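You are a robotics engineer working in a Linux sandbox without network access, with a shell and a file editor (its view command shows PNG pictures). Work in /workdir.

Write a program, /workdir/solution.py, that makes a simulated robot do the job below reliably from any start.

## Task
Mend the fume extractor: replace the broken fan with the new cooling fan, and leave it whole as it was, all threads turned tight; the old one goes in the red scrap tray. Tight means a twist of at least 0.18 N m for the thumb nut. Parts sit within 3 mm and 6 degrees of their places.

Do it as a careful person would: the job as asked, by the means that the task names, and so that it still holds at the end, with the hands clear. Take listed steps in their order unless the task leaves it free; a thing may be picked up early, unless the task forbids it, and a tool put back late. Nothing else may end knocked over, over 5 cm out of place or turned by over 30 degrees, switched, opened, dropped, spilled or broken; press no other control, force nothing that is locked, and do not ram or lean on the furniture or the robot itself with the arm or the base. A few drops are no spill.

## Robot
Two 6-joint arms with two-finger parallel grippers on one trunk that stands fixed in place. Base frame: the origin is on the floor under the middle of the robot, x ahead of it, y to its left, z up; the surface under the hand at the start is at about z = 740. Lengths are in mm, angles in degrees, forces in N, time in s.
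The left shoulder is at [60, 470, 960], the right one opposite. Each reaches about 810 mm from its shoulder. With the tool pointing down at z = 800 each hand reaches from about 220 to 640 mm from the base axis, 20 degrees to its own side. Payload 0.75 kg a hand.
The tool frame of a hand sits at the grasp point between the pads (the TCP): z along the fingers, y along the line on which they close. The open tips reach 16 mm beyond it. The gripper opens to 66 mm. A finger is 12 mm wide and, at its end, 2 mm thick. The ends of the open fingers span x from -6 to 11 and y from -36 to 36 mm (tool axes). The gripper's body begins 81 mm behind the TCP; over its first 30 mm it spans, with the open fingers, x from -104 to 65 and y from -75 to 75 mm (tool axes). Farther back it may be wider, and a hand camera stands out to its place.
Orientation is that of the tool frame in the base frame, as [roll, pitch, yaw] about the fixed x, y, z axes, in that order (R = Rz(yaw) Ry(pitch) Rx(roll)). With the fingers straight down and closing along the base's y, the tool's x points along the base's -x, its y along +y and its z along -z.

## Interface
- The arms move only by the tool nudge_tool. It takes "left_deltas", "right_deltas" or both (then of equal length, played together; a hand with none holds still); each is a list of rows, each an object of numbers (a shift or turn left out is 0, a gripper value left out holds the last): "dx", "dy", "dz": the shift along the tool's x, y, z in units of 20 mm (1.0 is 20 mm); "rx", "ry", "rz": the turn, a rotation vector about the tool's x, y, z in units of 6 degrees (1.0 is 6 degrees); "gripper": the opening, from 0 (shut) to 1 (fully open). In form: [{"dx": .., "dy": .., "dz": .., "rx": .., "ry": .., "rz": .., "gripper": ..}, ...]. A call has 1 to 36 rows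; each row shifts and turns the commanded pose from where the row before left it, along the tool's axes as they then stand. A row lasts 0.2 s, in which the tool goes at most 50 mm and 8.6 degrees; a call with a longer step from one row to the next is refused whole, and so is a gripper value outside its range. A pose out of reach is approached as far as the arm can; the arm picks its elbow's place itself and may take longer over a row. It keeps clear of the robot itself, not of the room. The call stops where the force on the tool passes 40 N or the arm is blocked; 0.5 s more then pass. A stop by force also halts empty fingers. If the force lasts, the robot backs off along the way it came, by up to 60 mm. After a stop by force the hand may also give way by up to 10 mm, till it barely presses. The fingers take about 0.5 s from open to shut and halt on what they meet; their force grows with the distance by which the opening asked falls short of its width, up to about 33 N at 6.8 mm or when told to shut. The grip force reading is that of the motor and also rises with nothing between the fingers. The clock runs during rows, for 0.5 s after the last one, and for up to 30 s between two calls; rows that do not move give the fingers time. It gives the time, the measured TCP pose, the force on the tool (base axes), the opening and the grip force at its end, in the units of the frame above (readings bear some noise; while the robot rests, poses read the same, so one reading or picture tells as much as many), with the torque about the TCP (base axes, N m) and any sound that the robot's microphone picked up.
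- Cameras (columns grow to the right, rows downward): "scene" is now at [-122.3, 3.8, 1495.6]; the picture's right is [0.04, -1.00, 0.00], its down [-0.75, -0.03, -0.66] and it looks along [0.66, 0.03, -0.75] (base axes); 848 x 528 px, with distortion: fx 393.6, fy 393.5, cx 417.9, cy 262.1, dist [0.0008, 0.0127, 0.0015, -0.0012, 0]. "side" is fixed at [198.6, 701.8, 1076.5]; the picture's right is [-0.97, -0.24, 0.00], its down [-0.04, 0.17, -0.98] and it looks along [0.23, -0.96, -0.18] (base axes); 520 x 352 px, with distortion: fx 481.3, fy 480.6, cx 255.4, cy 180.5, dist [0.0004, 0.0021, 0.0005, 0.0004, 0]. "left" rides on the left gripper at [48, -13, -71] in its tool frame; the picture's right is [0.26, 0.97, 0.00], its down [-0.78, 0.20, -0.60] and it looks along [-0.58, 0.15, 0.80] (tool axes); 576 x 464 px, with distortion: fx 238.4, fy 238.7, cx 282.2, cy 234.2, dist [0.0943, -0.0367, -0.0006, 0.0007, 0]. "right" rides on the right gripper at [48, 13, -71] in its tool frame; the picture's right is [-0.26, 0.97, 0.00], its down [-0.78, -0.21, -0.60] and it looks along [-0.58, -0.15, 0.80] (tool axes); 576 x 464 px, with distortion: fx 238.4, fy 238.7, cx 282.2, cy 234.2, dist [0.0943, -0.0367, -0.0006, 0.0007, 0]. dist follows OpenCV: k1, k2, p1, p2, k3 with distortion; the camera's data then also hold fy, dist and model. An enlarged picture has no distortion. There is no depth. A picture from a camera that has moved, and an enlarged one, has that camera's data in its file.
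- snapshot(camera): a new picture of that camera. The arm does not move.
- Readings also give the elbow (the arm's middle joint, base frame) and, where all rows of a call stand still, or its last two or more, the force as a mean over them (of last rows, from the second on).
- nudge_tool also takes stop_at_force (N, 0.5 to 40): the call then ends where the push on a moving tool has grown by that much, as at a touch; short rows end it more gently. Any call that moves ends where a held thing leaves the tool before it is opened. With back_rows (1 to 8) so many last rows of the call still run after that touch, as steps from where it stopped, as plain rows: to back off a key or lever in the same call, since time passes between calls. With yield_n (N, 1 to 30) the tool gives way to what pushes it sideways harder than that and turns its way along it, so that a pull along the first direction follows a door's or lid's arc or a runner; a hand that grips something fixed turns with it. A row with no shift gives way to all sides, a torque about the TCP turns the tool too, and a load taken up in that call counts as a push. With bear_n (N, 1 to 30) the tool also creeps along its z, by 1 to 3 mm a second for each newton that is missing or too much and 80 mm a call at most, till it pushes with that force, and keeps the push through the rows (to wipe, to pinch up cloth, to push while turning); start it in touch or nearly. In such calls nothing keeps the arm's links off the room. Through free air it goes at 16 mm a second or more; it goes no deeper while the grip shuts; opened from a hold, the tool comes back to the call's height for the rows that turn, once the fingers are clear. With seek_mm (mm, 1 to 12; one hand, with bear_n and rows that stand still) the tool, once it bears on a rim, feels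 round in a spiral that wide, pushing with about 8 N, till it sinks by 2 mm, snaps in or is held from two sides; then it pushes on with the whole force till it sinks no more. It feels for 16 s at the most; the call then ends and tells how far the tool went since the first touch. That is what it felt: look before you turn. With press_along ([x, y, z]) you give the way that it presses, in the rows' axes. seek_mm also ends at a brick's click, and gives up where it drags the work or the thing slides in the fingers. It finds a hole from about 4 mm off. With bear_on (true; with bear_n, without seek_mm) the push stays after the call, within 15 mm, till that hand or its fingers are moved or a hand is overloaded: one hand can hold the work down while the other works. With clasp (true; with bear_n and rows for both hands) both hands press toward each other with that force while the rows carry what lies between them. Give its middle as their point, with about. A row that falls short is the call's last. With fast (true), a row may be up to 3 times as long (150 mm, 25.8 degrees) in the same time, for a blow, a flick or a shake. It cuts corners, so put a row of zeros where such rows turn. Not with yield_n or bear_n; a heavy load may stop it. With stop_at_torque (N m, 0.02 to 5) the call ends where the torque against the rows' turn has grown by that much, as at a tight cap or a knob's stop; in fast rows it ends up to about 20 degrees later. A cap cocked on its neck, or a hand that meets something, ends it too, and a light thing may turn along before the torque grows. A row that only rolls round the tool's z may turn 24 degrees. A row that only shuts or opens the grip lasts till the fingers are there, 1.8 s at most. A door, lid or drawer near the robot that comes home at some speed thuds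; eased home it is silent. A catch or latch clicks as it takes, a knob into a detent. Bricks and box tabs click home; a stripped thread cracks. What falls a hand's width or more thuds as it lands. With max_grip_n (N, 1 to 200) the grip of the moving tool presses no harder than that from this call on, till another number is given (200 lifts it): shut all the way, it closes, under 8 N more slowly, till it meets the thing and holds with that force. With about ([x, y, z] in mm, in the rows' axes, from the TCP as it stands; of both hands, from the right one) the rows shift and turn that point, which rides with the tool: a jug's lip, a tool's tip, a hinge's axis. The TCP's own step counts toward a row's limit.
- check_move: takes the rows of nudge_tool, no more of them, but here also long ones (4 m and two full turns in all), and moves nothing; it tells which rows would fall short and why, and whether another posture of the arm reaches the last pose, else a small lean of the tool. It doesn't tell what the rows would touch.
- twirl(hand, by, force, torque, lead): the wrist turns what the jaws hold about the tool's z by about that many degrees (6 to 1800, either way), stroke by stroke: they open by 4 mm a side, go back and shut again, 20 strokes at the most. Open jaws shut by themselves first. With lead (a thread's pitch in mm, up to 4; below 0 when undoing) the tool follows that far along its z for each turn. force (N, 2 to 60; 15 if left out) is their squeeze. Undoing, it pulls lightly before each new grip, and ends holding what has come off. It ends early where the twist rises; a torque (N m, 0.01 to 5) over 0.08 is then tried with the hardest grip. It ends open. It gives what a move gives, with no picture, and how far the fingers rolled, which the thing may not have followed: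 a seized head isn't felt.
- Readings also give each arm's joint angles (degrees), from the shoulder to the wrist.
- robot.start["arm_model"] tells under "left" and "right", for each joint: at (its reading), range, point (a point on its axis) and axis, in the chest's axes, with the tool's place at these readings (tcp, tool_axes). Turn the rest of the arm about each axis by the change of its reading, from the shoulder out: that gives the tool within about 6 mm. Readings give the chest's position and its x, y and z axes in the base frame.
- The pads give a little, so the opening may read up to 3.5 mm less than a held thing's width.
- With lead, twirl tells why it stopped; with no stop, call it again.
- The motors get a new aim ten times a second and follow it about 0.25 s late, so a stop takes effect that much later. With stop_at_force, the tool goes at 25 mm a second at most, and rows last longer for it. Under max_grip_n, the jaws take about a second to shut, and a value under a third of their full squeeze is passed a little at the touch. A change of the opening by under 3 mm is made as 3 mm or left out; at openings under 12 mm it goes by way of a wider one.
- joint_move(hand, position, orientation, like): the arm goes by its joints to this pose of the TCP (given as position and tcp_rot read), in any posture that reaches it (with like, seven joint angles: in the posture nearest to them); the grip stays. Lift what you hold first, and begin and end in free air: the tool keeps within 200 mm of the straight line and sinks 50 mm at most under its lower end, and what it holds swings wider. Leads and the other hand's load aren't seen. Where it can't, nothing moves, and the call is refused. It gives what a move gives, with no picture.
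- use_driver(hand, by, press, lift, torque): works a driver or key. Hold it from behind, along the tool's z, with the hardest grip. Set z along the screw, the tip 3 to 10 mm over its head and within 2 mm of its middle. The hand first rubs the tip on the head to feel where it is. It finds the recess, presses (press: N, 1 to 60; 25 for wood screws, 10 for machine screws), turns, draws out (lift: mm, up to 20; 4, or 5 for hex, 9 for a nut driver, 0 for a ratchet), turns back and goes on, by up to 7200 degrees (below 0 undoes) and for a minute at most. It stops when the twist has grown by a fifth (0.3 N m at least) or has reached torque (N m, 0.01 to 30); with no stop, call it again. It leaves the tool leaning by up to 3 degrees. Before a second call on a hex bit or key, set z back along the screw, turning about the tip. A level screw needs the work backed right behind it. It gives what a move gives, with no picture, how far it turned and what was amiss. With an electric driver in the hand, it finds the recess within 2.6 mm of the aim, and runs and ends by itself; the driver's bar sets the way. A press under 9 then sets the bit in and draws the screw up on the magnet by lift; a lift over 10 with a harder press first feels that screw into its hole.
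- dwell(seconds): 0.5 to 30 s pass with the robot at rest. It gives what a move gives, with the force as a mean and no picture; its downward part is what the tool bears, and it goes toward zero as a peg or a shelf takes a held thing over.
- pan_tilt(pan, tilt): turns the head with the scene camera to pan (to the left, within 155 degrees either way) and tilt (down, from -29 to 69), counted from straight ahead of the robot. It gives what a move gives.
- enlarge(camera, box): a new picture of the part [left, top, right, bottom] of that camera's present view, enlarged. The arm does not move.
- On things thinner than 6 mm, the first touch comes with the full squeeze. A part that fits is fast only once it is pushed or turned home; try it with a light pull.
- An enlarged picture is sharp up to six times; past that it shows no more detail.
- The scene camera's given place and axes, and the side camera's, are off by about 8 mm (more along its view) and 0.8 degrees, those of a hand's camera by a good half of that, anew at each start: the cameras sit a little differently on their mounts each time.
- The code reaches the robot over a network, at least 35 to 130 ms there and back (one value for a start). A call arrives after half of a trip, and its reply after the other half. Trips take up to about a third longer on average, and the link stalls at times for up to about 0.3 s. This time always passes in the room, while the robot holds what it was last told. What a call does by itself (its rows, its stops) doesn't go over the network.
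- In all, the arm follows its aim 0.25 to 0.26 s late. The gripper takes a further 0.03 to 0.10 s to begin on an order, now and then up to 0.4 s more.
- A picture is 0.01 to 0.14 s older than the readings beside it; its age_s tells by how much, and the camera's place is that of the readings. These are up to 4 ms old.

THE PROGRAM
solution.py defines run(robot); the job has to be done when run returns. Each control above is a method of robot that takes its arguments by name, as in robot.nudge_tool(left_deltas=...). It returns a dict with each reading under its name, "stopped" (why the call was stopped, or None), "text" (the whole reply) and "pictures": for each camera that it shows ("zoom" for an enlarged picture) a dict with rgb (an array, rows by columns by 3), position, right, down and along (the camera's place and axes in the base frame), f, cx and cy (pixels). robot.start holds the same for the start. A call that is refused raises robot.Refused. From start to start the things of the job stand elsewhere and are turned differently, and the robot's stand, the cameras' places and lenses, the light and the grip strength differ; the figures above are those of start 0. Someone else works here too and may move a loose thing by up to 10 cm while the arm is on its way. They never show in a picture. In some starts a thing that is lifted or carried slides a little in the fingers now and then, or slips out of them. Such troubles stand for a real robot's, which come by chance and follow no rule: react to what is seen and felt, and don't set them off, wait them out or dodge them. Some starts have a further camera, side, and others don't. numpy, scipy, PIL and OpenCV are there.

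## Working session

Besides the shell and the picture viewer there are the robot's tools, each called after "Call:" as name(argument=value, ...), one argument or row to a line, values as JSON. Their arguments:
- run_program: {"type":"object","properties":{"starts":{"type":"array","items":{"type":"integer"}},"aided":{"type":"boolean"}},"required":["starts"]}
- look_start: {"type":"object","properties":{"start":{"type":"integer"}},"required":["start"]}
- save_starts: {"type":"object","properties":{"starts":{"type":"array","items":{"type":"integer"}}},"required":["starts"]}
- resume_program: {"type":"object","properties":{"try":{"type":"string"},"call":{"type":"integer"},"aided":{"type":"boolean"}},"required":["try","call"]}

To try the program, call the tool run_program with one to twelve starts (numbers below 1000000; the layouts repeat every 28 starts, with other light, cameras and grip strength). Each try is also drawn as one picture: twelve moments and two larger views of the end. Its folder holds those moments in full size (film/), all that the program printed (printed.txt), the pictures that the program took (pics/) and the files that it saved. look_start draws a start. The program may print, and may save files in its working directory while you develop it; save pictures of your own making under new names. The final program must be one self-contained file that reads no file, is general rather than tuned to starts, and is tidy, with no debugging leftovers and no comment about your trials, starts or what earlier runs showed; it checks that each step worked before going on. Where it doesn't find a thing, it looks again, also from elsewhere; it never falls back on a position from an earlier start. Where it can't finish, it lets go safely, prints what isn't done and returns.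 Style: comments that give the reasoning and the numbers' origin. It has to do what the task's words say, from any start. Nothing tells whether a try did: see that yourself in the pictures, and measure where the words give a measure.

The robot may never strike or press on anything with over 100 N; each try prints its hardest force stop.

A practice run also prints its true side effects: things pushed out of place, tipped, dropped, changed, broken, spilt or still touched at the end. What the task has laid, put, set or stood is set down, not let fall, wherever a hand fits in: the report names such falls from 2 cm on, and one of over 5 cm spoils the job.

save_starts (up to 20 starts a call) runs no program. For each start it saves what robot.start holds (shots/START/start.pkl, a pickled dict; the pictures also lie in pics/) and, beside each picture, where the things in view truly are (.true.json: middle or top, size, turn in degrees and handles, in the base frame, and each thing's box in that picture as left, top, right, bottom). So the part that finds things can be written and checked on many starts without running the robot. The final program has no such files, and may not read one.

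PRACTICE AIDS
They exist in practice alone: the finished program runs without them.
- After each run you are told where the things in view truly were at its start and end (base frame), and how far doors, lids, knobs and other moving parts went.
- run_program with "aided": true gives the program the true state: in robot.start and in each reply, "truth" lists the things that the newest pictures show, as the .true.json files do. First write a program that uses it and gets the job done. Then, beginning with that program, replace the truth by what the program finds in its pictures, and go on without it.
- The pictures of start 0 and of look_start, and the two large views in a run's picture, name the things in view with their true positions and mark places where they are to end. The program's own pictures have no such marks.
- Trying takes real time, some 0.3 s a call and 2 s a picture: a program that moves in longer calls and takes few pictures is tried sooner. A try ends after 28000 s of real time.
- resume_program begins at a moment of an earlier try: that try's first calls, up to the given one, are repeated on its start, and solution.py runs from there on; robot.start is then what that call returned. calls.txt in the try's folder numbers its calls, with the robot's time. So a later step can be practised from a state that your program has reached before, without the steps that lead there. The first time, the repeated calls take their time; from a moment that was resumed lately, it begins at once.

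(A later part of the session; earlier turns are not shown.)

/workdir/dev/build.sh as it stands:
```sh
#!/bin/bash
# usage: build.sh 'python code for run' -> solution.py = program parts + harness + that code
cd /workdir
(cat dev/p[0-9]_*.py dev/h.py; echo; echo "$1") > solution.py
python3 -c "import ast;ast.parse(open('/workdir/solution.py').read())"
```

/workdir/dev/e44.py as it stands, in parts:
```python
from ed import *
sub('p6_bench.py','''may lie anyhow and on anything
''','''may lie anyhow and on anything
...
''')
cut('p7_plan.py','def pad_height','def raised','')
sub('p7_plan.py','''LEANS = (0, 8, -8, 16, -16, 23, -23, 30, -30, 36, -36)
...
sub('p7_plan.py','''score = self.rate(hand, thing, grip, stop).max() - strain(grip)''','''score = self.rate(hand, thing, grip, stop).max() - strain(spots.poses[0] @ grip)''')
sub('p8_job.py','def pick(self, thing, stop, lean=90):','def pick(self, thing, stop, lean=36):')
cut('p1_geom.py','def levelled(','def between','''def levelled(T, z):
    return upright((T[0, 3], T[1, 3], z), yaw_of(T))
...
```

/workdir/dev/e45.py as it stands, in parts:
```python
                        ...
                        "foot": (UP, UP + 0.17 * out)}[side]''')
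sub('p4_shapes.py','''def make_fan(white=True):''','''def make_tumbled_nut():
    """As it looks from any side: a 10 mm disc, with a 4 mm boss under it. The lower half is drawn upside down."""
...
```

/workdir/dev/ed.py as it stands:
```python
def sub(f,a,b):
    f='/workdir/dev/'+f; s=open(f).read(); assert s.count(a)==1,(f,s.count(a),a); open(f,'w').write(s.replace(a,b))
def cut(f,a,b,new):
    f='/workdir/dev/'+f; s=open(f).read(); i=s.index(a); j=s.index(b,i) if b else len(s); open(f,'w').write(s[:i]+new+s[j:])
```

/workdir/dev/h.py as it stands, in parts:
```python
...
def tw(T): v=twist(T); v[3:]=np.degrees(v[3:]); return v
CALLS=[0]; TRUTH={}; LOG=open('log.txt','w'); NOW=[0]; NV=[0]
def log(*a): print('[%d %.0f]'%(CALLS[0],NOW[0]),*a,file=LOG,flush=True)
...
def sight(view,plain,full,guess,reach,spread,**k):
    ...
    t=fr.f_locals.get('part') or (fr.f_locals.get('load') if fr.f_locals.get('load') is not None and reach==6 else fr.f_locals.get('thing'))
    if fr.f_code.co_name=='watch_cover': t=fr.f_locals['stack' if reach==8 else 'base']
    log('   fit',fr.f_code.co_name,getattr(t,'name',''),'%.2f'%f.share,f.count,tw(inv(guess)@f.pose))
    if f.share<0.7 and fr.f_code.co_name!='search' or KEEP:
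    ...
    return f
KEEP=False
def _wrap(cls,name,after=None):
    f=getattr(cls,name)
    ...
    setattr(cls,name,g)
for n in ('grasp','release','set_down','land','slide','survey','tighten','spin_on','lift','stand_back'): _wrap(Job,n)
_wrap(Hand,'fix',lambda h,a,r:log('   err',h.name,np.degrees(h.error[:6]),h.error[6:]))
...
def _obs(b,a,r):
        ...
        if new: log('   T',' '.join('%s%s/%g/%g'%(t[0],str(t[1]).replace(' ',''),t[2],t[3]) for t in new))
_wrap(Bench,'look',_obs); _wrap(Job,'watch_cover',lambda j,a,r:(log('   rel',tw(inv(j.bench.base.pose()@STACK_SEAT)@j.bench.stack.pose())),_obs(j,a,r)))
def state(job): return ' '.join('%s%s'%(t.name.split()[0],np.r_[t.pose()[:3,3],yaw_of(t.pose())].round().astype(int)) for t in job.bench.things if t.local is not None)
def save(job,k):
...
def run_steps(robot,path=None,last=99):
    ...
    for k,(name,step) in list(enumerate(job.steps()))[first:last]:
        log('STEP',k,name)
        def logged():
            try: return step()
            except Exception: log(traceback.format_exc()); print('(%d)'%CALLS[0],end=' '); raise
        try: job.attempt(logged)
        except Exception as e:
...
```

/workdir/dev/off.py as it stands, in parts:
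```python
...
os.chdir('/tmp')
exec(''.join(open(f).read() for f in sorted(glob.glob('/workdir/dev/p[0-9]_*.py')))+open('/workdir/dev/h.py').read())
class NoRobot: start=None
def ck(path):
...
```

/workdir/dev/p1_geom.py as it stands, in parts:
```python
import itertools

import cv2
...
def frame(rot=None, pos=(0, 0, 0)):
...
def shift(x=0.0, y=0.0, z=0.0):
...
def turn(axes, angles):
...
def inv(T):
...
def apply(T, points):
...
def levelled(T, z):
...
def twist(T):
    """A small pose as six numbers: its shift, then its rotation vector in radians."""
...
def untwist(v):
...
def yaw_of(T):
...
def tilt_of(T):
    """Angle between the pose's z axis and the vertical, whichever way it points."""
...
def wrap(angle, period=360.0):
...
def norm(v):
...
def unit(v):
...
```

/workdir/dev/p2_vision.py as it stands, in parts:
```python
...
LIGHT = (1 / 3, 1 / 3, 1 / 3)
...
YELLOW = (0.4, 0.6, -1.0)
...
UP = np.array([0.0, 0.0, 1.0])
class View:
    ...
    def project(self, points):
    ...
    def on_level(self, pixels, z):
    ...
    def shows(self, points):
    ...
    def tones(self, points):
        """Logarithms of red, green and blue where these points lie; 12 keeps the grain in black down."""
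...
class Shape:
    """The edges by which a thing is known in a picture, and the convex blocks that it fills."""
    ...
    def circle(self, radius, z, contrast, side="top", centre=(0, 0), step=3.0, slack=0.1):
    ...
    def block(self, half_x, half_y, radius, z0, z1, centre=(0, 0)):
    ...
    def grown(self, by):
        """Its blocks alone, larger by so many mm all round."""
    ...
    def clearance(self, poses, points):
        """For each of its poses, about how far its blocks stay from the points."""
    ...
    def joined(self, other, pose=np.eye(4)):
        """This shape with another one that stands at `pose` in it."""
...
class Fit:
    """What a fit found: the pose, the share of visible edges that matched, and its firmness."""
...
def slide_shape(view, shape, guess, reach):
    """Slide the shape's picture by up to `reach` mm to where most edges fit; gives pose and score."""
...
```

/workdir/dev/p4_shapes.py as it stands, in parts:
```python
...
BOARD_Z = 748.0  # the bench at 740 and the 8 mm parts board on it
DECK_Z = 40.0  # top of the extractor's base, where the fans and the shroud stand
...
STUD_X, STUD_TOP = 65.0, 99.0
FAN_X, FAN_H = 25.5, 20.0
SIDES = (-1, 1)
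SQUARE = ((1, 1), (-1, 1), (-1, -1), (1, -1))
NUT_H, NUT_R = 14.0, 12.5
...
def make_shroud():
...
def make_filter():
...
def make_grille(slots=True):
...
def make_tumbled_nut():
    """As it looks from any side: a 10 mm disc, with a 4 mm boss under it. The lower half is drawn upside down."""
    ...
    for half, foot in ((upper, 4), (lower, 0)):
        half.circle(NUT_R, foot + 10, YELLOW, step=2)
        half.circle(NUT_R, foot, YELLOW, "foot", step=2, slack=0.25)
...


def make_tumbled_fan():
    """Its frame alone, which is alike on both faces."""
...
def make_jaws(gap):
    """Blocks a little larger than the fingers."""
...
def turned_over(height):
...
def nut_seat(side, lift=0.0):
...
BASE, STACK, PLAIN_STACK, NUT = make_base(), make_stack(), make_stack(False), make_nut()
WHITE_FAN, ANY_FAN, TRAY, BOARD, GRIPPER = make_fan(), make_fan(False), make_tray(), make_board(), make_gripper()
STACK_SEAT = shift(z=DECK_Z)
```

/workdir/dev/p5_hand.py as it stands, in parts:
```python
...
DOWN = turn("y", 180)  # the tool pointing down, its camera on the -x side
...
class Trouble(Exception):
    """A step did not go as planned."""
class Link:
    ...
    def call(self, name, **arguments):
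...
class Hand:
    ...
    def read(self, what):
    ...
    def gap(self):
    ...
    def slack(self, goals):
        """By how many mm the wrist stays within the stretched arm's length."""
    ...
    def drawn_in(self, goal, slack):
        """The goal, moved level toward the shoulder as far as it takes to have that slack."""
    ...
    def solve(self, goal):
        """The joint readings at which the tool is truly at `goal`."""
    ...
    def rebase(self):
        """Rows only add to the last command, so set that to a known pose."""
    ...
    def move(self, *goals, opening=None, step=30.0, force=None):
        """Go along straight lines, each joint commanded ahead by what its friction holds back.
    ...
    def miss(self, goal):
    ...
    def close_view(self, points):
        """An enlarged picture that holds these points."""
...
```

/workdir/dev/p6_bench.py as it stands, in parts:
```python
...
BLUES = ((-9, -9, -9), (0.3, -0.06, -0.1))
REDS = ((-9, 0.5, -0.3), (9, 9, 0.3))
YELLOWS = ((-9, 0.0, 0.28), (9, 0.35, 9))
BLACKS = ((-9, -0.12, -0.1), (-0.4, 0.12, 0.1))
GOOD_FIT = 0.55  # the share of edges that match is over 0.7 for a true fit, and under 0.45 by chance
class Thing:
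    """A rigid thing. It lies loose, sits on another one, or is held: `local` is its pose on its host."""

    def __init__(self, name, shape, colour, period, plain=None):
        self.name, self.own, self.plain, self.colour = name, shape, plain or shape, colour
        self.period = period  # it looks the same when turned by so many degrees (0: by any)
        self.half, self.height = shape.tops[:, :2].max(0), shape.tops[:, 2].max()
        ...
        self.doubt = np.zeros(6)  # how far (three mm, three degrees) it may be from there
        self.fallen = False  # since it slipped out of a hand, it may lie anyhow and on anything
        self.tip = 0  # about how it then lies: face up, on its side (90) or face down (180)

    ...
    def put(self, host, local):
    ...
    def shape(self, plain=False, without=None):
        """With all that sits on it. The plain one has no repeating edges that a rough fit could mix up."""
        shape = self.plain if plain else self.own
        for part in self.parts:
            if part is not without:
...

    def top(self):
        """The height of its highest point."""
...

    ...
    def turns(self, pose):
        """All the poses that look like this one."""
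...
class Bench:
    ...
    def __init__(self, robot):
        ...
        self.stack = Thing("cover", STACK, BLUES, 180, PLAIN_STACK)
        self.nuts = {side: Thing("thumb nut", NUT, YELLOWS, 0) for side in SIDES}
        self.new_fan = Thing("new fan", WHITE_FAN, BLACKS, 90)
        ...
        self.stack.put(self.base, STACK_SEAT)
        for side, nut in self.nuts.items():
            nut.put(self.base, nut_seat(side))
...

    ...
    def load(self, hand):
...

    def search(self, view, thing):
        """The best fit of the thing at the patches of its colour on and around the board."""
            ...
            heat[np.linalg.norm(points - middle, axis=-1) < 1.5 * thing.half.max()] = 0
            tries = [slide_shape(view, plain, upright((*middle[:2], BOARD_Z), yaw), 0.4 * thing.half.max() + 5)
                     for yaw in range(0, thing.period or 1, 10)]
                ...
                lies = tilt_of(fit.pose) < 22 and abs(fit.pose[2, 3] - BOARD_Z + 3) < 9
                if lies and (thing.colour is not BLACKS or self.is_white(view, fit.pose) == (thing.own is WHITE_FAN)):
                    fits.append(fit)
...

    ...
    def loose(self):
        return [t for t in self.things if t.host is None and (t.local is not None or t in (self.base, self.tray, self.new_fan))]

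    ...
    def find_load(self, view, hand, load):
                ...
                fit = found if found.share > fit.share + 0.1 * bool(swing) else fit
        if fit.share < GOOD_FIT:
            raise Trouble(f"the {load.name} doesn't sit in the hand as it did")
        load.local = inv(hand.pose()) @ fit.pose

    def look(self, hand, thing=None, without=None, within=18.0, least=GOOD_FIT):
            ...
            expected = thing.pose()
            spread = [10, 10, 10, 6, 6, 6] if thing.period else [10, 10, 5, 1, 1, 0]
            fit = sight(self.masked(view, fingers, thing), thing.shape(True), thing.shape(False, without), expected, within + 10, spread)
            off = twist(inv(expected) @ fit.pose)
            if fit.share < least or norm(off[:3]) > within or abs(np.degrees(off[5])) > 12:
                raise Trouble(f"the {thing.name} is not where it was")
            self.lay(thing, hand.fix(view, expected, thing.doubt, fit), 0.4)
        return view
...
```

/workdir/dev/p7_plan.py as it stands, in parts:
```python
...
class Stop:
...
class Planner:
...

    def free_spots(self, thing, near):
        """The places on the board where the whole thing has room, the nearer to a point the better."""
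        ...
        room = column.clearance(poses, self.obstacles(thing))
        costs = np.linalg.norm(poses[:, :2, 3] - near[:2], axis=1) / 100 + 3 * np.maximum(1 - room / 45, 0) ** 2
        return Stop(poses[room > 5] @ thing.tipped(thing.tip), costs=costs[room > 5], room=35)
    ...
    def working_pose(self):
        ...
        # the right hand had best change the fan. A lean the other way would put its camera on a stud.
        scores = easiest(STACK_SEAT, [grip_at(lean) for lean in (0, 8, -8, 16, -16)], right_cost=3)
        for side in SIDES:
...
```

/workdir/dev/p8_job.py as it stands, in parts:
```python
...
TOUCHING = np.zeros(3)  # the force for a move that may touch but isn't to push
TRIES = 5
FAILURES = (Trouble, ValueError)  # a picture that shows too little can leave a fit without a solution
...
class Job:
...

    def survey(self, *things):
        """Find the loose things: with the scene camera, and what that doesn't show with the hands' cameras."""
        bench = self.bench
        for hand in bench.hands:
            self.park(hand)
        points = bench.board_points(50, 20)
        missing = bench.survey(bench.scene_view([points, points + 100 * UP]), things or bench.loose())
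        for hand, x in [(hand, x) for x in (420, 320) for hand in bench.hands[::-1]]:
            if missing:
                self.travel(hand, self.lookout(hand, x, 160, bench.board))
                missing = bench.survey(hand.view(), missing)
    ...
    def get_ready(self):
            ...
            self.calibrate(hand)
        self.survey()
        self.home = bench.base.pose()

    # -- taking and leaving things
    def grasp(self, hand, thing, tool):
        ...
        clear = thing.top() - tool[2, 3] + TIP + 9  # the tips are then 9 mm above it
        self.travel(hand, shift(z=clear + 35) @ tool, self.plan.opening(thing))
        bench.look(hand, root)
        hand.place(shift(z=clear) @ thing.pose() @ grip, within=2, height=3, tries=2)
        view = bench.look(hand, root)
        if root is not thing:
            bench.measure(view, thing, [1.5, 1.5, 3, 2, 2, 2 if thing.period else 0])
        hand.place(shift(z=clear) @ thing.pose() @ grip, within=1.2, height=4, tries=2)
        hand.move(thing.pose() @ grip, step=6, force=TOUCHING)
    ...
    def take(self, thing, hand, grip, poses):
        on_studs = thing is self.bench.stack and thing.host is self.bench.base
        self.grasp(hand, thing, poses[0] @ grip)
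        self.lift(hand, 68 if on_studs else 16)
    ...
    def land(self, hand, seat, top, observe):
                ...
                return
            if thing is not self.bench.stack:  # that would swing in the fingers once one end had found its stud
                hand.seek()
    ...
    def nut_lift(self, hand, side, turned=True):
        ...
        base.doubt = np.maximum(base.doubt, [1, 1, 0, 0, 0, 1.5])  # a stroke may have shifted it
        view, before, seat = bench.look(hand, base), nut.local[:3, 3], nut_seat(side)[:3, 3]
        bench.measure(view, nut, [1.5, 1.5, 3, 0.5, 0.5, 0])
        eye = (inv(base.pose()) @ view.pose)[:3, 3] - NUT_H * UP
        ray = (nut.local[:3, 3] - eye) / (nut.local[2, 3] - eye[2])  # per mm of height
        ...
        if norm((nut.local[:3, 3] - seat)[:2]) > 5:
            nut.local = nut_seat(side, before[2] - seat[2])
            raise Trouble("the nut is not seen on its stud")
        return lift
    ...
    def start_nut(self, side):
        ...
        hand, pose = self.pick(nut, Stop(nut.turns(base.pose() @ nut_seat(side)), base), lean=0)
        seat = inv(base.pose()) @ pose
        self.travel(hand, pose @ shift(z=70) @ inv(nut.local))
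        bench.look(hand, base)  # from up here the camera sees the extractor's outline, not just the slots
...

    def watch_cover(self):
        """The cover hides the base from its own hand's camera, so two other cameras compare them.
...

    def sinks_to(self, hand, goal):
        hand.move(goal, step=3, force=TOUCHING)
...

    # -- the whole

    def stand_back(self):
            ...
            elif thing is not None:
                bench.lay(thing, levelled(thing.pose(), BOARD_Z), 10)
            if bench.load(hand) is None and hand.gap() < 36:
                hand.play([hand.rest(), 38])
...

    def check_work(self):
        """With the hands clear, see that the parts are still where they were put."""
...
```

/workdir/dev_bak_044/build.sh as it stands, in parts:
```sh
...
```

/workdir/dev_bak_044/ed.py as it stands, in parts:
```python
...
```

View /workdir/pics/a.png

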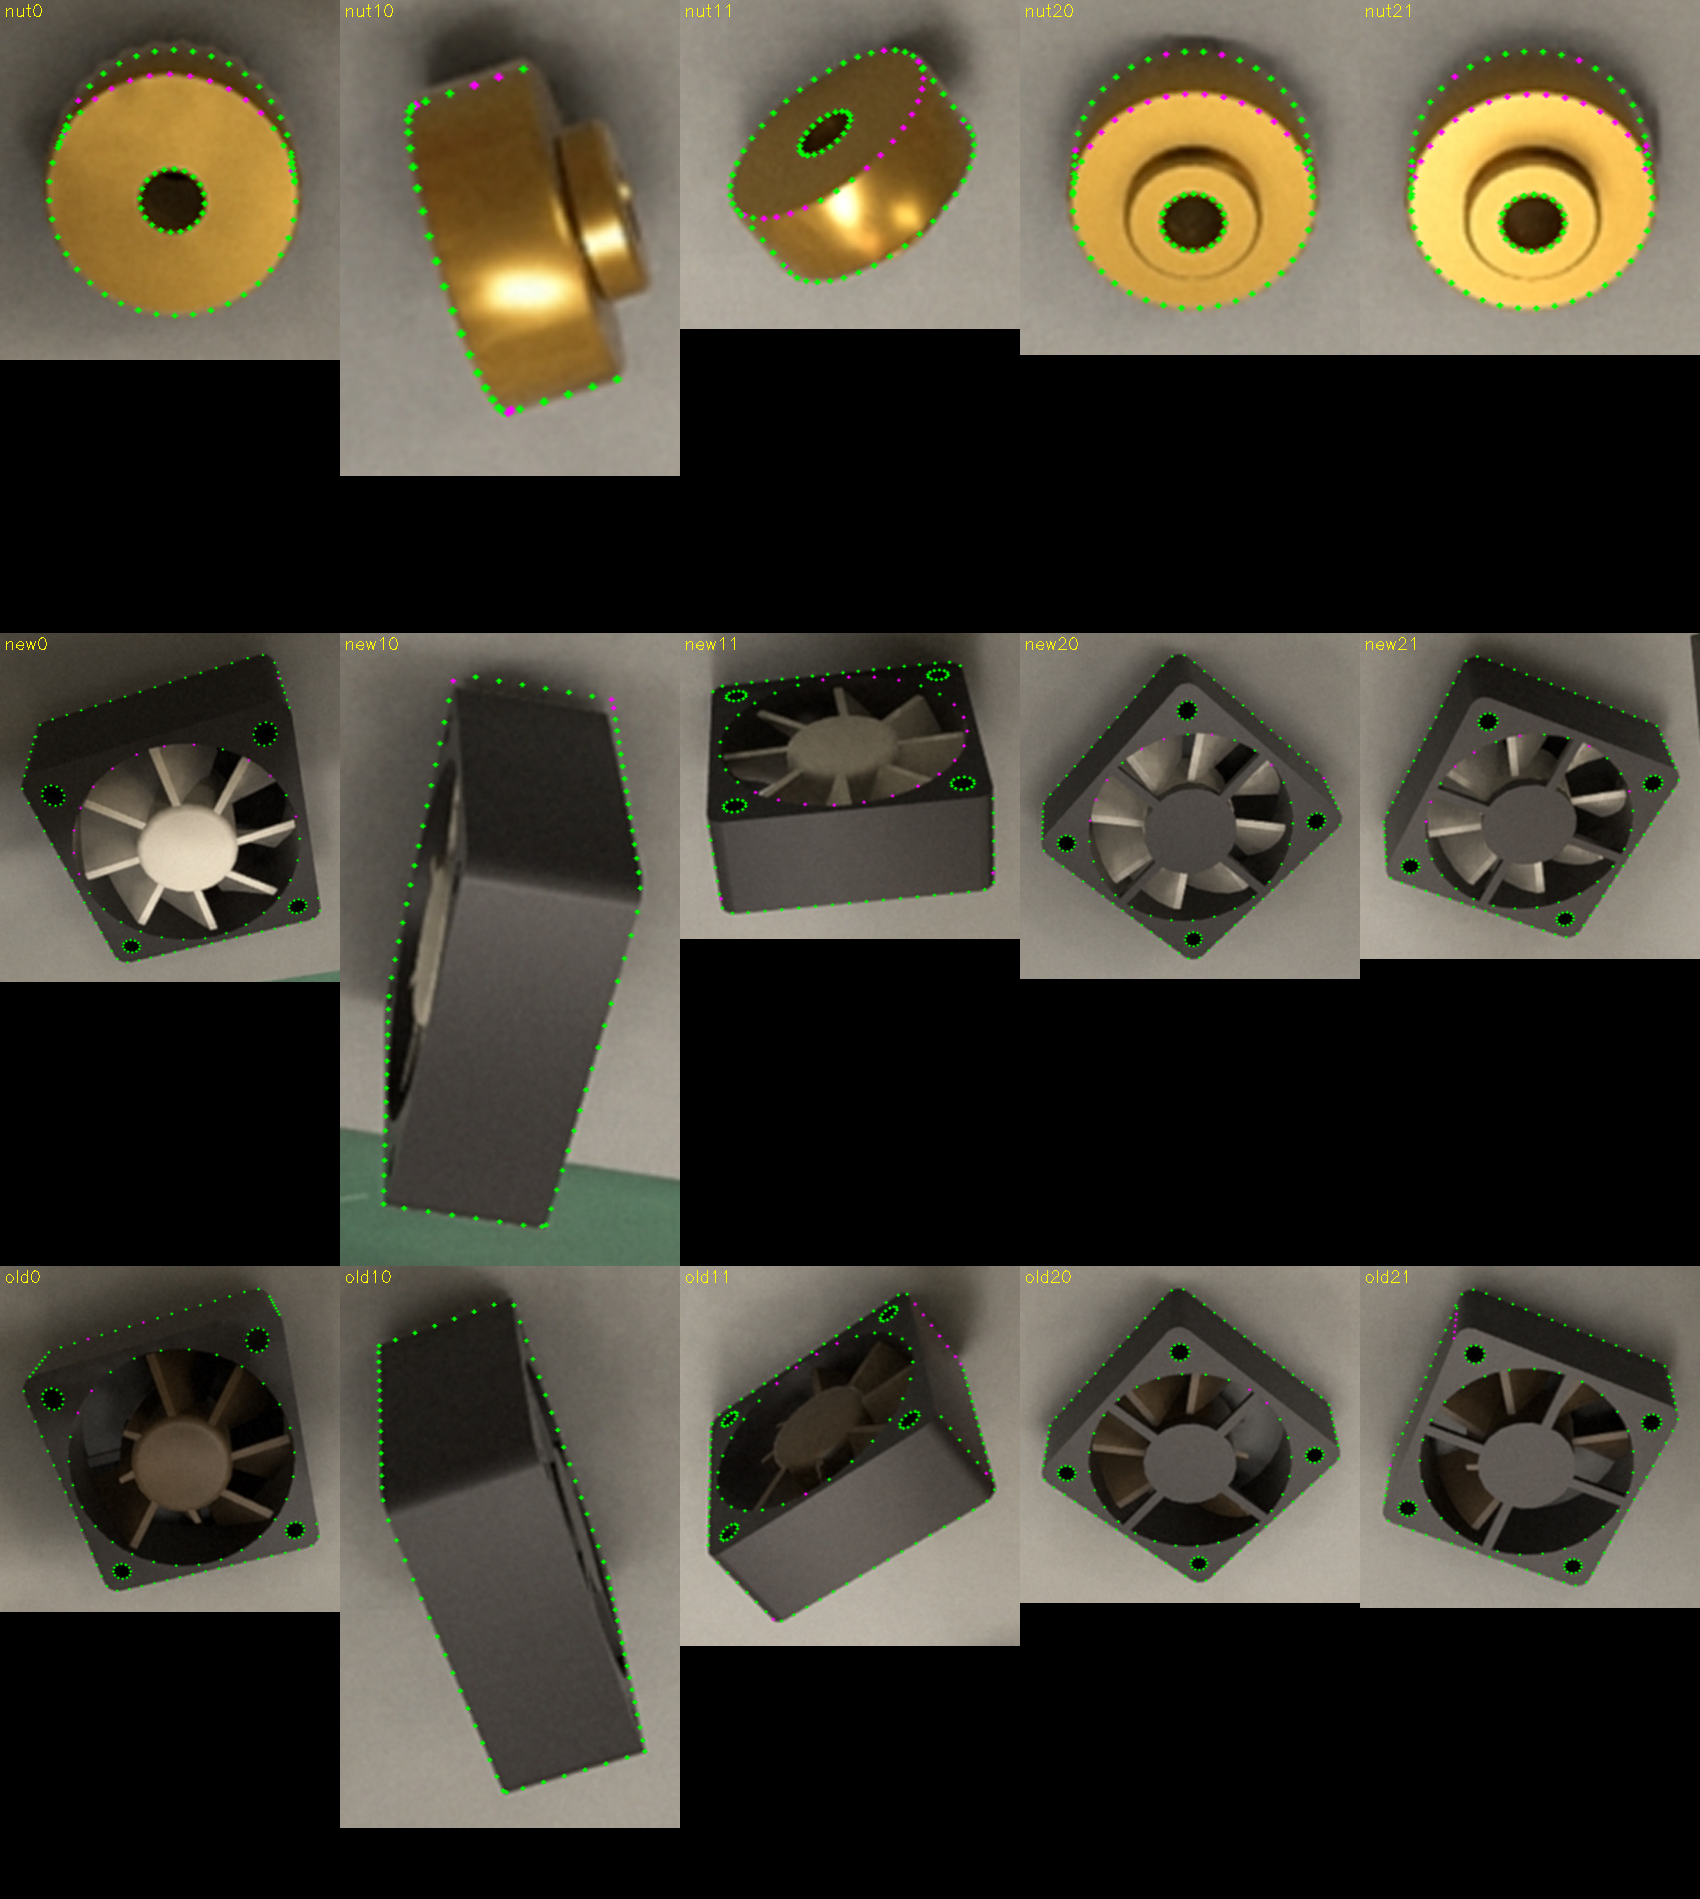

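```bash
cd /workdir/dev; cat > e46.py <<'E'
from ed import *
sub('p1_geom.py','import itertools\n','import contextlib\nimport itertools\n')
sub('p4_shapes.py','half.circle(NUT_R, foot + 10, YELLOW, step=2)','half.circle(NUT_R, foot + 10, YELLOW, "rim", step=2)')
sub('p4_shapes.py','''STACK_SEAT = shift(z=DECK_Z)''','''TUMBLED_NUT, TUMBLED_FAN = make_tumbled_nut(), make_tumbled_fan()''')
f='p6_bench.py'
sub(f,'''YELLOWS = ''','''ORANGES = ((-9, 0.35, 0.25), (9, 9, 9))
YELLOWS = ''')
sub(f,'''    def __init__(self, name, shape, colour, period, plain=None):
        self.name, self.own, self.plain, self.colour = name, shape, plain or shape, colour
''','''    def __init__(self, name, shape, colour, period, plain=None, tumbled=None, level=DECK_Z):
        self.name, self.own, self.plain, self.tumbled, self.colour = name, shape, plain or shape, tumbled, colour
        self.seat = shift(z=level)  # where the cover, or a layer of it, belongs on the extractor
''')
sub(f,'''        self.fallen = False ''','''        self.missed = 0  # how many times in a row it wasn't seen there
        self.fallen = False ''')
sub(f,'''        shape = self.plain if plain else self.own
''','''        shape = self.fallen and self.tumbled or (self.plain if plain else self.own)
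''')
sub(f,'''    def top(self):''','''    def middle(self):
        return apply(self.pose(), self.height / 2 * UP)

    def top(self):''')
cut(f,'''        self.nuts = {side''','''        for side, nut in self.nuts.items():''','''        self.layers = [Thing("grille", make_grille(), BLUES, 180, make_grille(False), level=DECK_Z + 37),
                       Thing("filter", make_filter(), BLACKS, 180, level=DECK_Z + 24),
                       Thing("shroud", make_shroud(), ORANGES, 180)]  # these count only while the cover is apart
        self.nuts = {side: Thing("thumb nut", NUT, YELLOWS, 0, tumbled=TUMBLED_NUT) for side in SIDES}
        self.new_fan = Thing("new fan", WHITE_FAN, BLACKS, 90, tumbled=TUMBLED_FAN)
        self.old_fan = Thing("broken fan", ANY_FAN, BLACKS, 90, tumbled=TUMBLED_FAN)
        self.kept_fan = Thing("sound fan", WHITE_FAN, BLACKS, 90)
        self.tray = Thing("scrap tray", TRAY, REDS, 180)
        self.things = [self.base, self.tray, self.stack, self.new_fan, self.old_fan, self.kept_fan,
                       *self.nuts.values(), *self.layers]
        self.stack.put(self.base, self.stack.seat)
''')
cut(f,'''    def search(self, view, thing):''','''            tries = [slide_shape(view, plain, upright''','''    def patches(self, view, thing):
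        """The middles of up to six patches of the thing's colour on and around the board, the likeliest first."""
        cell = 4.0
        points = self.board_points(100, cell) + 0.7 * thing.shape().tops[:, 2].max() * UP
        colours = self.against_board(view, points)
        mask = np.all((colours > thing.colour[0]) & (colours < thing.colour[1]), -1)
        mask &= view.shows(points.reshape(-1, 3)).reshape(mask.shape)
        # The heat is high at a patch of the thing's size with little of that colour around it.
        steps = np.arange(-2.4, 2.4, cell / thing.half.max())
        radius = np.hypot(*np.meshgrid(steps, steps))
        disc, ring = radius < 1.2, np.abs(radius - 2) < 0.3
        heat = cv2.filter2D(mask.astype(np.float32), -1, disc / disc.sum() - 1.5 * ring / ring.sum())
        middles = []
        while len(middles) < 6 and heat.max() > 0.05:
            middles.append(points.reshape(-1, 3)[np.argmax(heat)])
            heat[np.linalg.norm(points - middles[-1], axis=-1) < 1.5 * thing.half.max()] = 0
        return middles

    def search(self, view, thing):
        """The best fit of the thing, lying face up, at the patches of its colour."""
        plain, full, fits = thing.shape(True), thing.shape(), [Fit(None)]
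        for middle in self.patches(view, thing):
            if max(fit.share for fit in fits) > 0.8:
                break
''')
sub(f,'thing.colour is not BLACKS or','thing.period != 90 or')
sub(f,'''        return [t for t in self.things if t.host is None and (t.local is not None or t in (self.base, self.tray, self.new_fan))]''',
'''        return [t for t in self.things if t.host is None and not t.fallen
                and (t.local is not None or t in (self.base, self.tray, self.new_fan))]''')
sub(f,'''            spread = [10, 10, 10, 6, 6, 6] if thing.period else [10, 10, 5, 1, 1, 0]
''','''            spread = [10, 10, 10, 6, 6, 6 if thing.period else 0] if thing.period or thing.fallen else [10, 10, 5, 1, 1, 0]
''')
sub(f,'''                raise Trouble(f"the {thing.name} is not where it was")
''','''                thing.missed += 1
                raise Trouble(f"the {thing.name} is not where it was")
            thing.missed = 0
''')
s=open('/workdir/dev/'+f).read()
s+='''
    # -- what has fallen

    def fallen(self):
        return [thing for thing in self.things if thing.fallen]

    def drop(self, thing):
        """Note that the thing may now lie anyhow, somewhere about here. The cover's layers are apart then."""
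        pose = thing.pose()
        thing.put(None, None)
        for piece in self.layers if thing is self.stack else [thing]:
            # Sunk into the board till it is seen, it only keeps other things from being laid there.
            piece.put(None, levelled(pose, BOARD_Z - piece.height - 5))
            piece.fallen, piece.tip, piece.missed = True, 0, 0

    def unlike(self, view, thing):
        """Let the view pass over the known things of the same colour."""
        view.hiders = view.hiders + [(t.own.grown(3), inv(view.pose) @ t.pose()) for t in self.things
                                     if t.colour is thing.colour and t.local is not None and not t.fallen]
        return view

    def recognise(self, view, thing, point):
        """The pose of a fallen thing near the line of sight through this point, or None."""
        plain, full, size = thing.shape(True), thing.shape(), thing.half.max()
        # Coarser steps do for smaller things. A fan's frame is alike on both faces, and a layer can't be turned over.
        step, most = {0: (30, 180), 90: (15, 90), 180: (7.5, 45)}[thing.period]
        ways = [turn("ZYZ", [yaw, tip, spin]) @ shift(z=-thing.height / 2)
                for tip in np.arange(0, most + 1, min(2 * step, 30))
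                for yaw in np.arange(0, 360 if tip % 180 else thing.period or 1, step)
                for spin in {0, thing.period / 2 if tip % 180 else 0}]
        tries = [slide_shape(view, plain, shift(*view.on_level(view.project(point), BOARD_Z + z)[0]) @ way, size + 5)
                 for z in (12, 40, 68, 96) for way in ways]
        others = np.array([t.middle() for t in self.things if t.period == thing.period != 180 and t.local is not None
                           and t is not thing]).reshape(-1, 3)
        best = Fit(None, 0.7)
        for guess, _ in sorted(tries, key=lambda found: -found[1])[:20]:
            fit = sight(view, plain, full, guess, 10, [15, 15, 15, 15, 15, 15 if thing.period else 0], tries=2)
            middle = apply(fit.pose, thing.height / 2 * UP)
            free = np.all(np.linalg.norm(others - middle, axis=1) > 0.9 * thing.height) and -12 < middle[2] - BOARD_Z < 150
            if fit.share > best.share and fit.count > 45 and free:
                best = fit
        return None if best.pose is None else self.facing(view, thing, best.pose)

    def facing(self, view, thing, pose):
        """The pose with the right face on top; None if the view is too nearly edge on to tell."""
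        slant = unit(view.pose[:3, 3] - apply(pose, thing.height / 2 * UP)) @ pose[:3, 2]
        if thing is self.new_fan:
            pose = pose if slant > 0 else pose @ turned_over(FAN_H)
            hub, corners = (np.median(view.tones(apply(pose, [(a * x, b * y, z) for x, y in SQUARE])) @ LIGHT)
                            for a, b, z in ((4, 4, 19), (22.5, 14, FAN_H)))
            pose = pose if hub > corners + 0.4 else pose @ turned_over(FAN_H)  # from below, the hub is as dark as the frame
        return pose if abs(slant) > 0.25 else None

    def note_fallen(self, thing, pose):
        """Of the poses that look alike, note the one that `Thing.tipped` would give."""
        thing.tip = 90 * round(np.degrees(np.arccos(np.clip(pose[2, 2], -1, 1))) / 90)
        downhill = np.degrees(np.arctan2(-pose[2, 1], -pose[2, 0]))
        self.lay(thing, pose @ turn("z", downhill - wrap(downhill, thing.period or 1)), 3)
'''
open('/workdir/dev/'+f,'w').write(s)

f='p7_plan.py'
cut(f,'''    def free_spots(self''','''        costs = np.linalg.norm(poses[:, :2, 3] - near''','''    def room(self, thing, poses):
        """How far the thing would stay from all others at these poses; 0 where it wouldn't be wholly on the board."""
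        corners = np.array([[sx * thing.half[0], sy * thing.half[1], 0, 1] for sx, sy in SQUARE])
        on_board = self.bench.inset((corners @ poses.transpose(0, 2, 1))[..., :3]).min(1) > 8
        column, room = Shape(), np.zeros(len(poses))
        column.block(*thing.half, 3 if thing.period else NUT_R, -20, 120)
        room[on_board] = column.clearance(poses[on_board], self.obstacles(thing))
        return room

    def free_spots(self, thing, near):
        """The places on the board where the whole thing has room, the nearer to a point the better."""
        middles = self.bench.board_points(-10, 20).reshape(-1, 3)
        turned = [levelled(self.bench.board, 0)[:3, :3] @ turn("z", a)[:3, :3] for a in range(0, 360, 30)]
        poses = np.array([frame(rot, middle) for middle in middles[np.linalg.norm(middles - near, axis=1) < 330] for rot in turned])
        room = self.room(thing, poses)
''')
sub(f,'easiest(STACK_SEAT,','easiest(bench.stack.seat,')

f='p8_job.py'
sub(f,'TRIES = 5','TRIES = 7')
sub(f,'''    def survey(self, *things):
        """Find the loose things: with the scene camera, and what that doesn't show with the hands' cameras."""
        bench = self.bench
        for hand in bench.hands:
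            self.park(hand)
        points = bench.board_points(50, 20)
        missing = bench.survey(bench.scene_view([points, points + 100 * UP]), things or bench.loose())
''','''    def whole_view(self):
        for hand in self.bench.hands:
            self.park(hand)
        points = self.bench.board_points(50, 20)
        return self.bench.scene_view([points, points + 100 * UP])

    def survey(self, *things):
        """Find the loose things: with the scene camera, and what that doesn't show with the hands' cameras."""
        bench = self.bench
        missing = bench.survey(self.whole_view(), things or bench.loose())
''')
sub(f,'''        if missing:
            raise Trouble(f"the {missing[0].name} was not found")''','''        for thing in missing:
            thing.missed += 1
        if missing and not bench.fallen():  # what has fallen may cover it
            raise Trouble(f"the {missing[0].name} was not found")''')
sub(f,'''        self.travel(hand, shift(z=clear + 35) @ tool, self.plan.opening(thing))
        bench.look(hand, root)
        hand.place(shift(z=clear) @ thing.pose() @ grip, within=2, height=3, tries=2)
''','''        up = unit(UP - tool[:3, 1] * tool[2, 1])  # along the pads, also where the thing lies aslant
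        self.travel(hand, shift(*(clear + 35) * up) @ tool, self.plan.opening(thing))
        bench.look(hand, root)
        hand.place(shift(*clear * up) @ thing.pose() @ grip, within=2, height=3, tries=2)
''')
sub(f,'hand.place(shift(z=clear) @ thing.pose() @ grip, within=1.2','hand.place(shift(*clear * up) @ thing.pose() @ grip, within=1.2')
sub(f,'''        on_studs = thing is self.bench.stack and thing.host is self.bench.base
''','''        on_studs = thing.fallen or thing is self.bench.stack and thing.host is self.bench.base  # or may be
''')
sub(f,'if thing is not self.bench.stack:  # that would swing','if thing.period != 180:  # the cover would swing')
sub(f,'''        view, before, seat = bench.look(hand, base), nut.local[:3, 3], nut_seat(side)[:3, 3]
        bench.measure(view, nut, [1.5, 1.5, 3, 0.5, 0.5, 0])
''','''        view, before, seat = bench.look(hand, base), nut.local[:3, 3], nut_seat(side)[:3, 3]
        bench.measure(view, nut, [1.5, 1.5, 3, 0.5, 0.5, 0])
''')
sub(f,'''            nut.local = nut_seat(side, before[2] - seat[2])
''','''            bench.drop(nut)
''')
sub('p6_bench.py','''        if fit.share < GOOD_FIT:
            raise Trouble(f"the {part.name} is not where it should be")''','''        part.missed = 0 if fit.share > GOOD_FIT else part.missed + 1
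        if part.missed:
            raise Trouble(f"the {part.name} is not where it should be")''')
cut(f,'    def watch_cover(self):','    def sinks_to(','''    def watch_cover(self, piece):
        """The cover hides the base from its own hand's camera, so two other cameras compare them.

        Neither tells distance well, but they look from different sides."""
        bench, base = self.bench, self.bench.base
        hand, guess = piece.host, piece.pose()
        points = [apply(t.pose(), [(x * t.half[0], y * t.half[1], z) for x, y in SQUARE for z in (0, 50)]) for t in (base, piece)]
        information, pull = [], []
        for view, tilt in ((bench.scene_view(points), 0.15), (bench.other(hand).close_view(points), 3)):
            hiders = view.hiders + [(make_jaws(hand.gap()).joined(GRIPPER), inv(view.pose) @ hand.pose())]
            fit = sight(bench.masked(view, hiders, base), base.shape(True), base.shape(), base.pose(), 20, [10, 10, 10, tilt, tilt, 3])
            if fit.share > GOOD_FIT:
                view.pose = base.pose() @ inv(fit.pose) @ view.pose
                fit = sight(bench.masked(view, hiders, piece), piece.plain, piece.own, guess, 8, [4, 4, 4, 3, 3, 3])
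            if fit.share > GOOD_FIT:
                information.append(fit.information)
                pull.append(fit.information @ twist(inv(guess) @ fit.pose))
        if not information:
            raise Trouble(f"the {piece.name} can't be made out from the side")
        stiffness = np.diag(1 / np.r_[5, 5, 2, np.radians([3, 3, 3])] ** 2)
        piece.local = piece.local @ untwist(np.linalg.solve(sum(information) + stiffness, sum(pull)))

    def put_on_studs(self, piece):
        bench, base, top = self.bench, self.bench.base, STUD_TOP - piece.seat[2, 3]
        hand, pose = self.pick(piece, Stop(piece.turns(base.pose() @ piece.seat)[:1], base), lean=23)
        seat = inv(base.pose()) @ pose
        self.travel(hand, pose @ shift(z=top + 17) @ inv(piece.local))
        watcher, (x, y) = bench.other(hand), pose[:2, 3]
        post = self.lookout(watcher, x - 30, y * watcher.side + 270, pose) @ shift(z=20) @ turn("y", 18)
        watcher.move(watcher.drawn_in(post, SLACK), step=40)
        for _ in range(3):
            self.watch_cover(piece)
            self.land(hand, seat, top, lambda: self.watch_cover(piece))
            # From here the studs guide it, and a correction would only jam it. Their play lets the
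            # shroud's rim catch on the fans, so it first goes just past their tops.
            seated = shift(z=pose[2, 3] - piece.pose()[2, 3]) @ hand.pose()
            if all(self.sinks_to(hand, shift(z=height) @ seated) for height in (FAN_H - 10, -2)):
                self.release(hand, piece, base)
                piece.local = seat
                return
            self.lift(hand, top + 9 - hand.miss(seated)[2])
        raise Trouble(f"the {piece.name} does not go down on the studs")

    def close_cover(self):
        """In one piece, or layer by layer if it has come apart."""
        bench = self.bench
        for piece in [bench.stack] if bench.stack.local is not None else bench.layers[::-1]:
            if piece.host is not bench.base:
                self.put_on_studs(piece)
        for layer in bench.layers:
            layer.put(None, None)
        bench.stack.put(bench.base, bench.stack.seat)

''')
sub(f,'''    # -- the whole
''','''    # -- what has fallen

    def likely_places(self, thing):
        yield thing.middle()
        yield from self.bench.patches(self.bench.unlike(self.whole_view(), thing), thing)[:3]

    def find_fallen(self, thing):
        """Look closely and from several sides: where it fell, then where the scene camera shows its colour."""
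        bench = self.bench
        for place in self.likely_places(thing):
            hand = max(bench.hands, key=lambda hand: hand.slack(shift(*place) @ DOWN))
            for back, aside in ((50, 30), (-10, 60), (30, -60)):
                post = self.lookout(hand, max(place[0] - back, 280), place[1] * hand.side + aside, shift(*place))
                self.travel(hand, post, opening=66)
                with contextlib.suppress(Trouble):  # the extractor corrects the arm's readings, if it is in sight
                    bench.look(hand, bench.base)
                patches = sorted(bench.patches(bench.unlike(hand.view(), thing), thing), key=lambda p: norm(p - place))
                for point in patches[:2] + [place]:
                    view = hand.close_view(point + (thing.half.max() + 35) * np.array(list(itertools.product(SIDES, repeat=3))))
                    pose = bench.recognise(bench.masked(view, view.hiders, *bench.fallen(), bench.base), thing, point)
                    if pose is not None:
                        return bench.note_fallen(thing, pose)
        raise Trouble(f"the fallen {thing.name} was not found")

    def lies_well(self, thing):
        """Whether a fallen thing can stay as it is: face up and free on the board or, if a nut, on its stud."""
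        bench, pose = self.bench, thing.pose()
        if thing.tip or tilt_of(pose) > 10:
            return False
        for side, nut in bench.nuts.items():
            off = (inv(bench.base.pose() @ nut_seat(side)) @ pose)[:3, 3]
            if nut is thing and norm(off[:2]) < 7 and off[2] < 10:
                thing.fallen = False
                thing.put(bench.base, nut_seat(side, np.clip(off[2], 0, THREAD)))
        if thing.fallen and abs(pose[2, 3] - BOARD_Z) < 7 and self.plan.room(thing, pose[None])[0] > 5:
            thing.fallen = False
            bench.lay(thing, pose, 3)
        return not thing.fallen

    def retrieve(self, thing):
        for _ in range(6):
            self.find_fallen(thing)
            if self.lies_well(thing):
                return
            self.set_down(*self.pick(thing, self.plan.righted(thing), max(LEANS)), looking=False)
        raise Trouble(f"the {thing.name} does not come to lie face up")

    # -- the whole
''')
sub(f,'''                bench.lay(thing, levelled(thing.pose(), BOARD_Z), 10)
''','''                print(f"The {thing.name} has slipped out of the hand.")
                bench.drop(thing)
''')
sub(f,'''    def check_work(self):''','''    def recover(self):
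        """See where things are now, and get all that is loose to lie face up on the board."""
        bench = self.bench
        for thing in (*bench.loose(), *bench.nuts.values()):
            if thing.missed > 1 and thing.local is not None and thing not in (bench.base, bench.tray):
                bench.drop(thing)
        self.survey()
        self.empty_hands()
        for thing in bench.fallen():
            self.retrieve(thing)

    def check_work(self):''')
sub(f,'''                    self.survey()
                    self.empty_hands()
                return step()''','''                    self.recover()
                return step()''')
sub(f,'Stop(piece.turns(base.pose() @ piece.seat)[:1], base)','Stop([base.pose() @ piece.seat], base)')
sub(f,'''        seat = inv(base.pose()) @ pose
        self.travel(hand, pose @ shift(z=top + 17)''','''        self.travel(hand, pose @ shift(z=top + 17)''')
sub(f,'self.land(hand, seat, top, lambda: self.watch_cover(piece))','self.land(hand, piece.seat, top, lambda: self.watch_cover(piece))')
sub(f,'''                piece.local = seat
''','''                piece.local = piece.seat
''')
# harness
f='h.py'
sub(f,"t=fr.f_locals['stack' if reach==8 else 'base']","t=fr.f_locals['piece' if reach==8 else 'base']")
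sub(f,"    log('   fit',fr.f_code.co_name,","    if fr.f_code.co_name=='recognise': RECO.append((round(f.share,2),f.count,int(np.degrees(np.arccos(np.clip(f.pose[2,2],-1,1)))),int(f.pose[2,3]))); return f\n    log('   fit',fr.f_code.co_name,")
sub(f,"KEEP=False\n","KEEP=False; RECO=[]\n")
sub(f,"tw(inv(j.bench.base.pose()@STACK_SEAT)@j.bench.stack.pose())","tw(inv(j.bench.base.pose()@a[0].seat)@a[0].pose())")
sub(f,"'stand_back'): _wrap","'stand_back','retrieve','put_on_studs'): _wrap")
sub(f,"def state(job)","""def _reco(b,a,r):
    view,t,pt=a; NV[0]+=1; _obs(b,a,r); log('   RECO',t.name,pt,r is not None and np.r_[apply(r,t.height/2*UP),yaw_of(r),np.degrees(np.arccos(np.clip(r[2,2],-1,1)))],sorted(RECO)[::-1][:9:4]); RECO.clear()
    pickle.dump(dict(pic=dict(rgb=view.rgb,f=view.f[0],fy=view.f[1],cx=view.c[0],cy=view.c[1],dist=view.dist,position=view.pose[:3,3],right=view.pose[:3,0],down=view.pose[:3,1],along=view.pose[:3,2]),hiders=[(s.blocks,p) for s,p in view.hiders],full=t.shape().__dict__,name=t.name,point=pt,pose=shift(*pt) if r is None else r),open('r%04d.pkl'%CALLS[0],'wb'))
_wrap(Bench,'recognise',_reco)
# saboteur: lets go of a carried thing in mid-move
SAB={}; STEP=[0]; JOB=[None]; _play=Hand.play
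def _sab(self,path,opening=None,**o):
    b=JOB[0].bench if JOB[0] else None; t=b and b.load(self); k=STEP[0]
    if SAB.get(k) and t is not None and t is not b.base and not any(np.isscalar(e) for e in path) and sys._getframe(2).f_code.co_name!='comes_off':
        if SAB[k]>len(path): SAB[k]-=len(path)
        else:
            n=SAB.pop(k); log('SABOTAGE',t.name,sys._getframe(2).f_code.co_name); print('[sab %s %d]'%(t.name,CALLS[0]),end=' ')
            if n>2: _play(self,path[:n-2])
            plan=[];aim=self.aim
            for e in path[max(n-2,0):n+2]: plan+=self.rows(aim,e); aim=e
            rows=[r for r,_ in plan]; rows[min(1,len(rows)-1)]['gripper']=min(1,(self.gap()+9)/66); rows+=[{'dx':0.0}]*4+[{'gripper':0.0}]
            self.link.call('nudge_tool',**{self.name+'_deltas':rows[:36]}); self.rebase(); raise Trouble('sabotage')
    return _play(self,path,opening,**o)
Hand.play=_sab
def state(job)""")
sub(f,"        log('STEP',k,name)\n","        log('STEP',k,name); STEP[0]=k; JOB[0]=job\n")
sub(f,"        try: job.attempt(logged)","        rec=Job.recover\n        def lrec():\n            try: return rec(job)\n            except Exception: log(traceback.format_exc()); print('(%d)'%CALLS[0],end=' '); raise\n        job.recover=lrec\n        try: job.attempt(logged); del job.recover")
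E
python3 e46.py && grep -n STACK_SEAT p*.py h.py; ./build.sh 'def run(robot): run_steps(robot,"041_start19/ck8.pk")'; grep CK ../runs/041_start19/log.txt | tr '\n' ' '; grep CK ../runs/041_start37/log.txt | tr '\n' ' '; python3 -c "exec(open('/workdir/dev/off.py').read()); j=ck('041_start19/ck8.pk'); print(state(j))"
```

```text
[18 26] CK 1@18 [31 52] CK 2@31 [81 169] CK 3@81 [132 285] CK 4@132 [150 316] CK 5@150 [153 321] CK 6@153 [171 348] CK 7@171 [207 386] CK 8@207     hand, pose = self.pick(stack, Stop([base.pose() @ STACK_SEAT], base), lean=23)     hand, pose = self.pick(stack, Stop([base.pose() @ STACK_SEAT], base), lean=23)     hand, pose = self.pick(stack, Stop([base.pose() @ STACK_SEAT], base), lean=23)     hand, pose = self.pick(stack, Stop([base.pose() @ STACK_SEAT], base), lean=23) [18 28] CK 1@18 [30 52] CK 2@30 [72 167] CK 3@72 [112 265] CK 4@112 [132 303] CK 5@132 [135 309] CK 6@135 [153 337] CK 7@153 [191 380] CK 8@191 [224 424] CK 9@224 [353 612] CK 10@353 extractor[333 -26 748  70] scrap[ 357 -368  748  168] cover[472 116 748  90] new[324 -50 788  70] broken[ 359 -369  753   18] sound[342  -2 788  70] thumb[ 435 -143  748   61] thumb[352 154 748 -89]
```

```bash
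cd /workdir/dev; python3 - <<'E'
from ed import *
sub('p8_job.py','bench.masked(view, view.hiders, *bench.fallen(), bench.base)','bench.masked(view, view.hiders, *bench.fallen())')
E
./build.sh 'def run(robot): run_steps(robot,"041_start19/ck8.pk",9)'
```

```text
(no output)
```

Call:
resume_program(
  try="041_start19",
  call=207,
  aided=true,
)

```text
start 19: the program ran to its end; ended at 586 s after 75 calls; force stops 0; side effects: none; picture: runs/045_start19/film.png
truly, at the start (base frame, mm): fume extractor base middle [408.0, -42.0, 797.0], turned -111.0 degrees; cooling fan middle [309.0, -230.0, 758.0], turned 122.0 degrees; fan shroud middle [408.0, -42.0, 800.0], turned -111.0 degrees; carbon filter middle [408.0, -42.0, 818.0], turned -111.0 degrees; intake grille middle [408.0, -42.0, 830.0], turned -111.0 degrees; thumb nut middle [432.0, 19.0, 842.0], turned -111.0 degrees; thumb nut middle [385.0, -102.0, 842.0], turned -111.0 degrees; red scrap tray top [346.0, -364.0, 752.0], turned 169.0 degrees; grey parts board middle [380.0, -88.0, 744.0], turned -89.0 degrees; fume extractor leaflet middle [651.0, -62.0, 873.0], turned -90.0 degrees; red scrap tray middle [346.0, -364.0, 763.0], turned 169.0 degrees; orange cloth middle [604.0, 377.0, 766.0], its own corners [[490.0, 419.0, 741.0], [630.0, 393.0, 741.0], [746.0, 299.0, 741.0], [548.0, 418.0, 800.0]], 19% lying open
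truly, at the end (base frame, mm): fume extractor base middle [318.0, -20.0, 797.0], turned -110.0 degrees; cooling fan middle [327.0, 4.0, 798.0], turned -110.0 degrees; cooling fan middle [309.0, -43.0, 798.0], turned 160.0 degrees; fan shroud middle [457.0, 121.0, 760.0], turned -91.0 degrees; carbon filter middle [462.0, 121.0, 778.0], turned -92.0 degrees; intake grille middle [460.0, -41.0, 753.0], turned -89.0 degrees; thumb nut middle [342.0, 164.0, 755.0], turned 21.0 degrees; thumb nut middle [416.0, -139.0, 755.0], turned -34.0 degrees; broken fan middle [335.0, -361.0, 762.0], turned -162.0 degrees; red scrap tray top [346.0, -364.0, 752.0], turned 169.0 degrees; red scrap tray middle [346.0, -364.0, 763.0], turned 169.0 degrees; orange cloth middle [604.0, 377.0, 766.0], its own corners [[490.0, 419.0, 741.0], [630.0, 393.0, 741.0], [746.0, 299.0, 741.0], [548.0, 418.0, 800.0]], 19% lying open; grey parts board middle [379.0, -88.0, 744.0], turned -89.0 degrees
(219) Try 1 failed, since the left hand was stopped: stopped in row 5 (left hand): the held thing left the tool; the commanded pose is now the measured one.
The cover has slipped out of the hand.
(251) Try 2 failed, since no hand can bring the filter to its place.
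(257) Try 3 failed, since no hand can bring the filter to its place.
(263) Try 4 failed, since no hand can bring the filter to its place.
(269) Try 5 failed, since no hand can bring the filter to its place.
(275) Try 6 failed, since no hand can bring the filter to its place.
(281) Try 7 failed, since no hand can bring the filter to its place.
FAILED 8 put the cover back 281 Trouble('7 tries failed')
extractor[330 -25 748  70] scrap[ 344 -366  748  169] new[322 -49 788  70] broken[ 345 -366  753   18] sound[339  -1 788  70] thumb[ 428 -145  748   61] thumb[354 158 748 -89] grille[471 -47 748  91] filter[474 118 777 -91] shroud[469 119 719  90]
```

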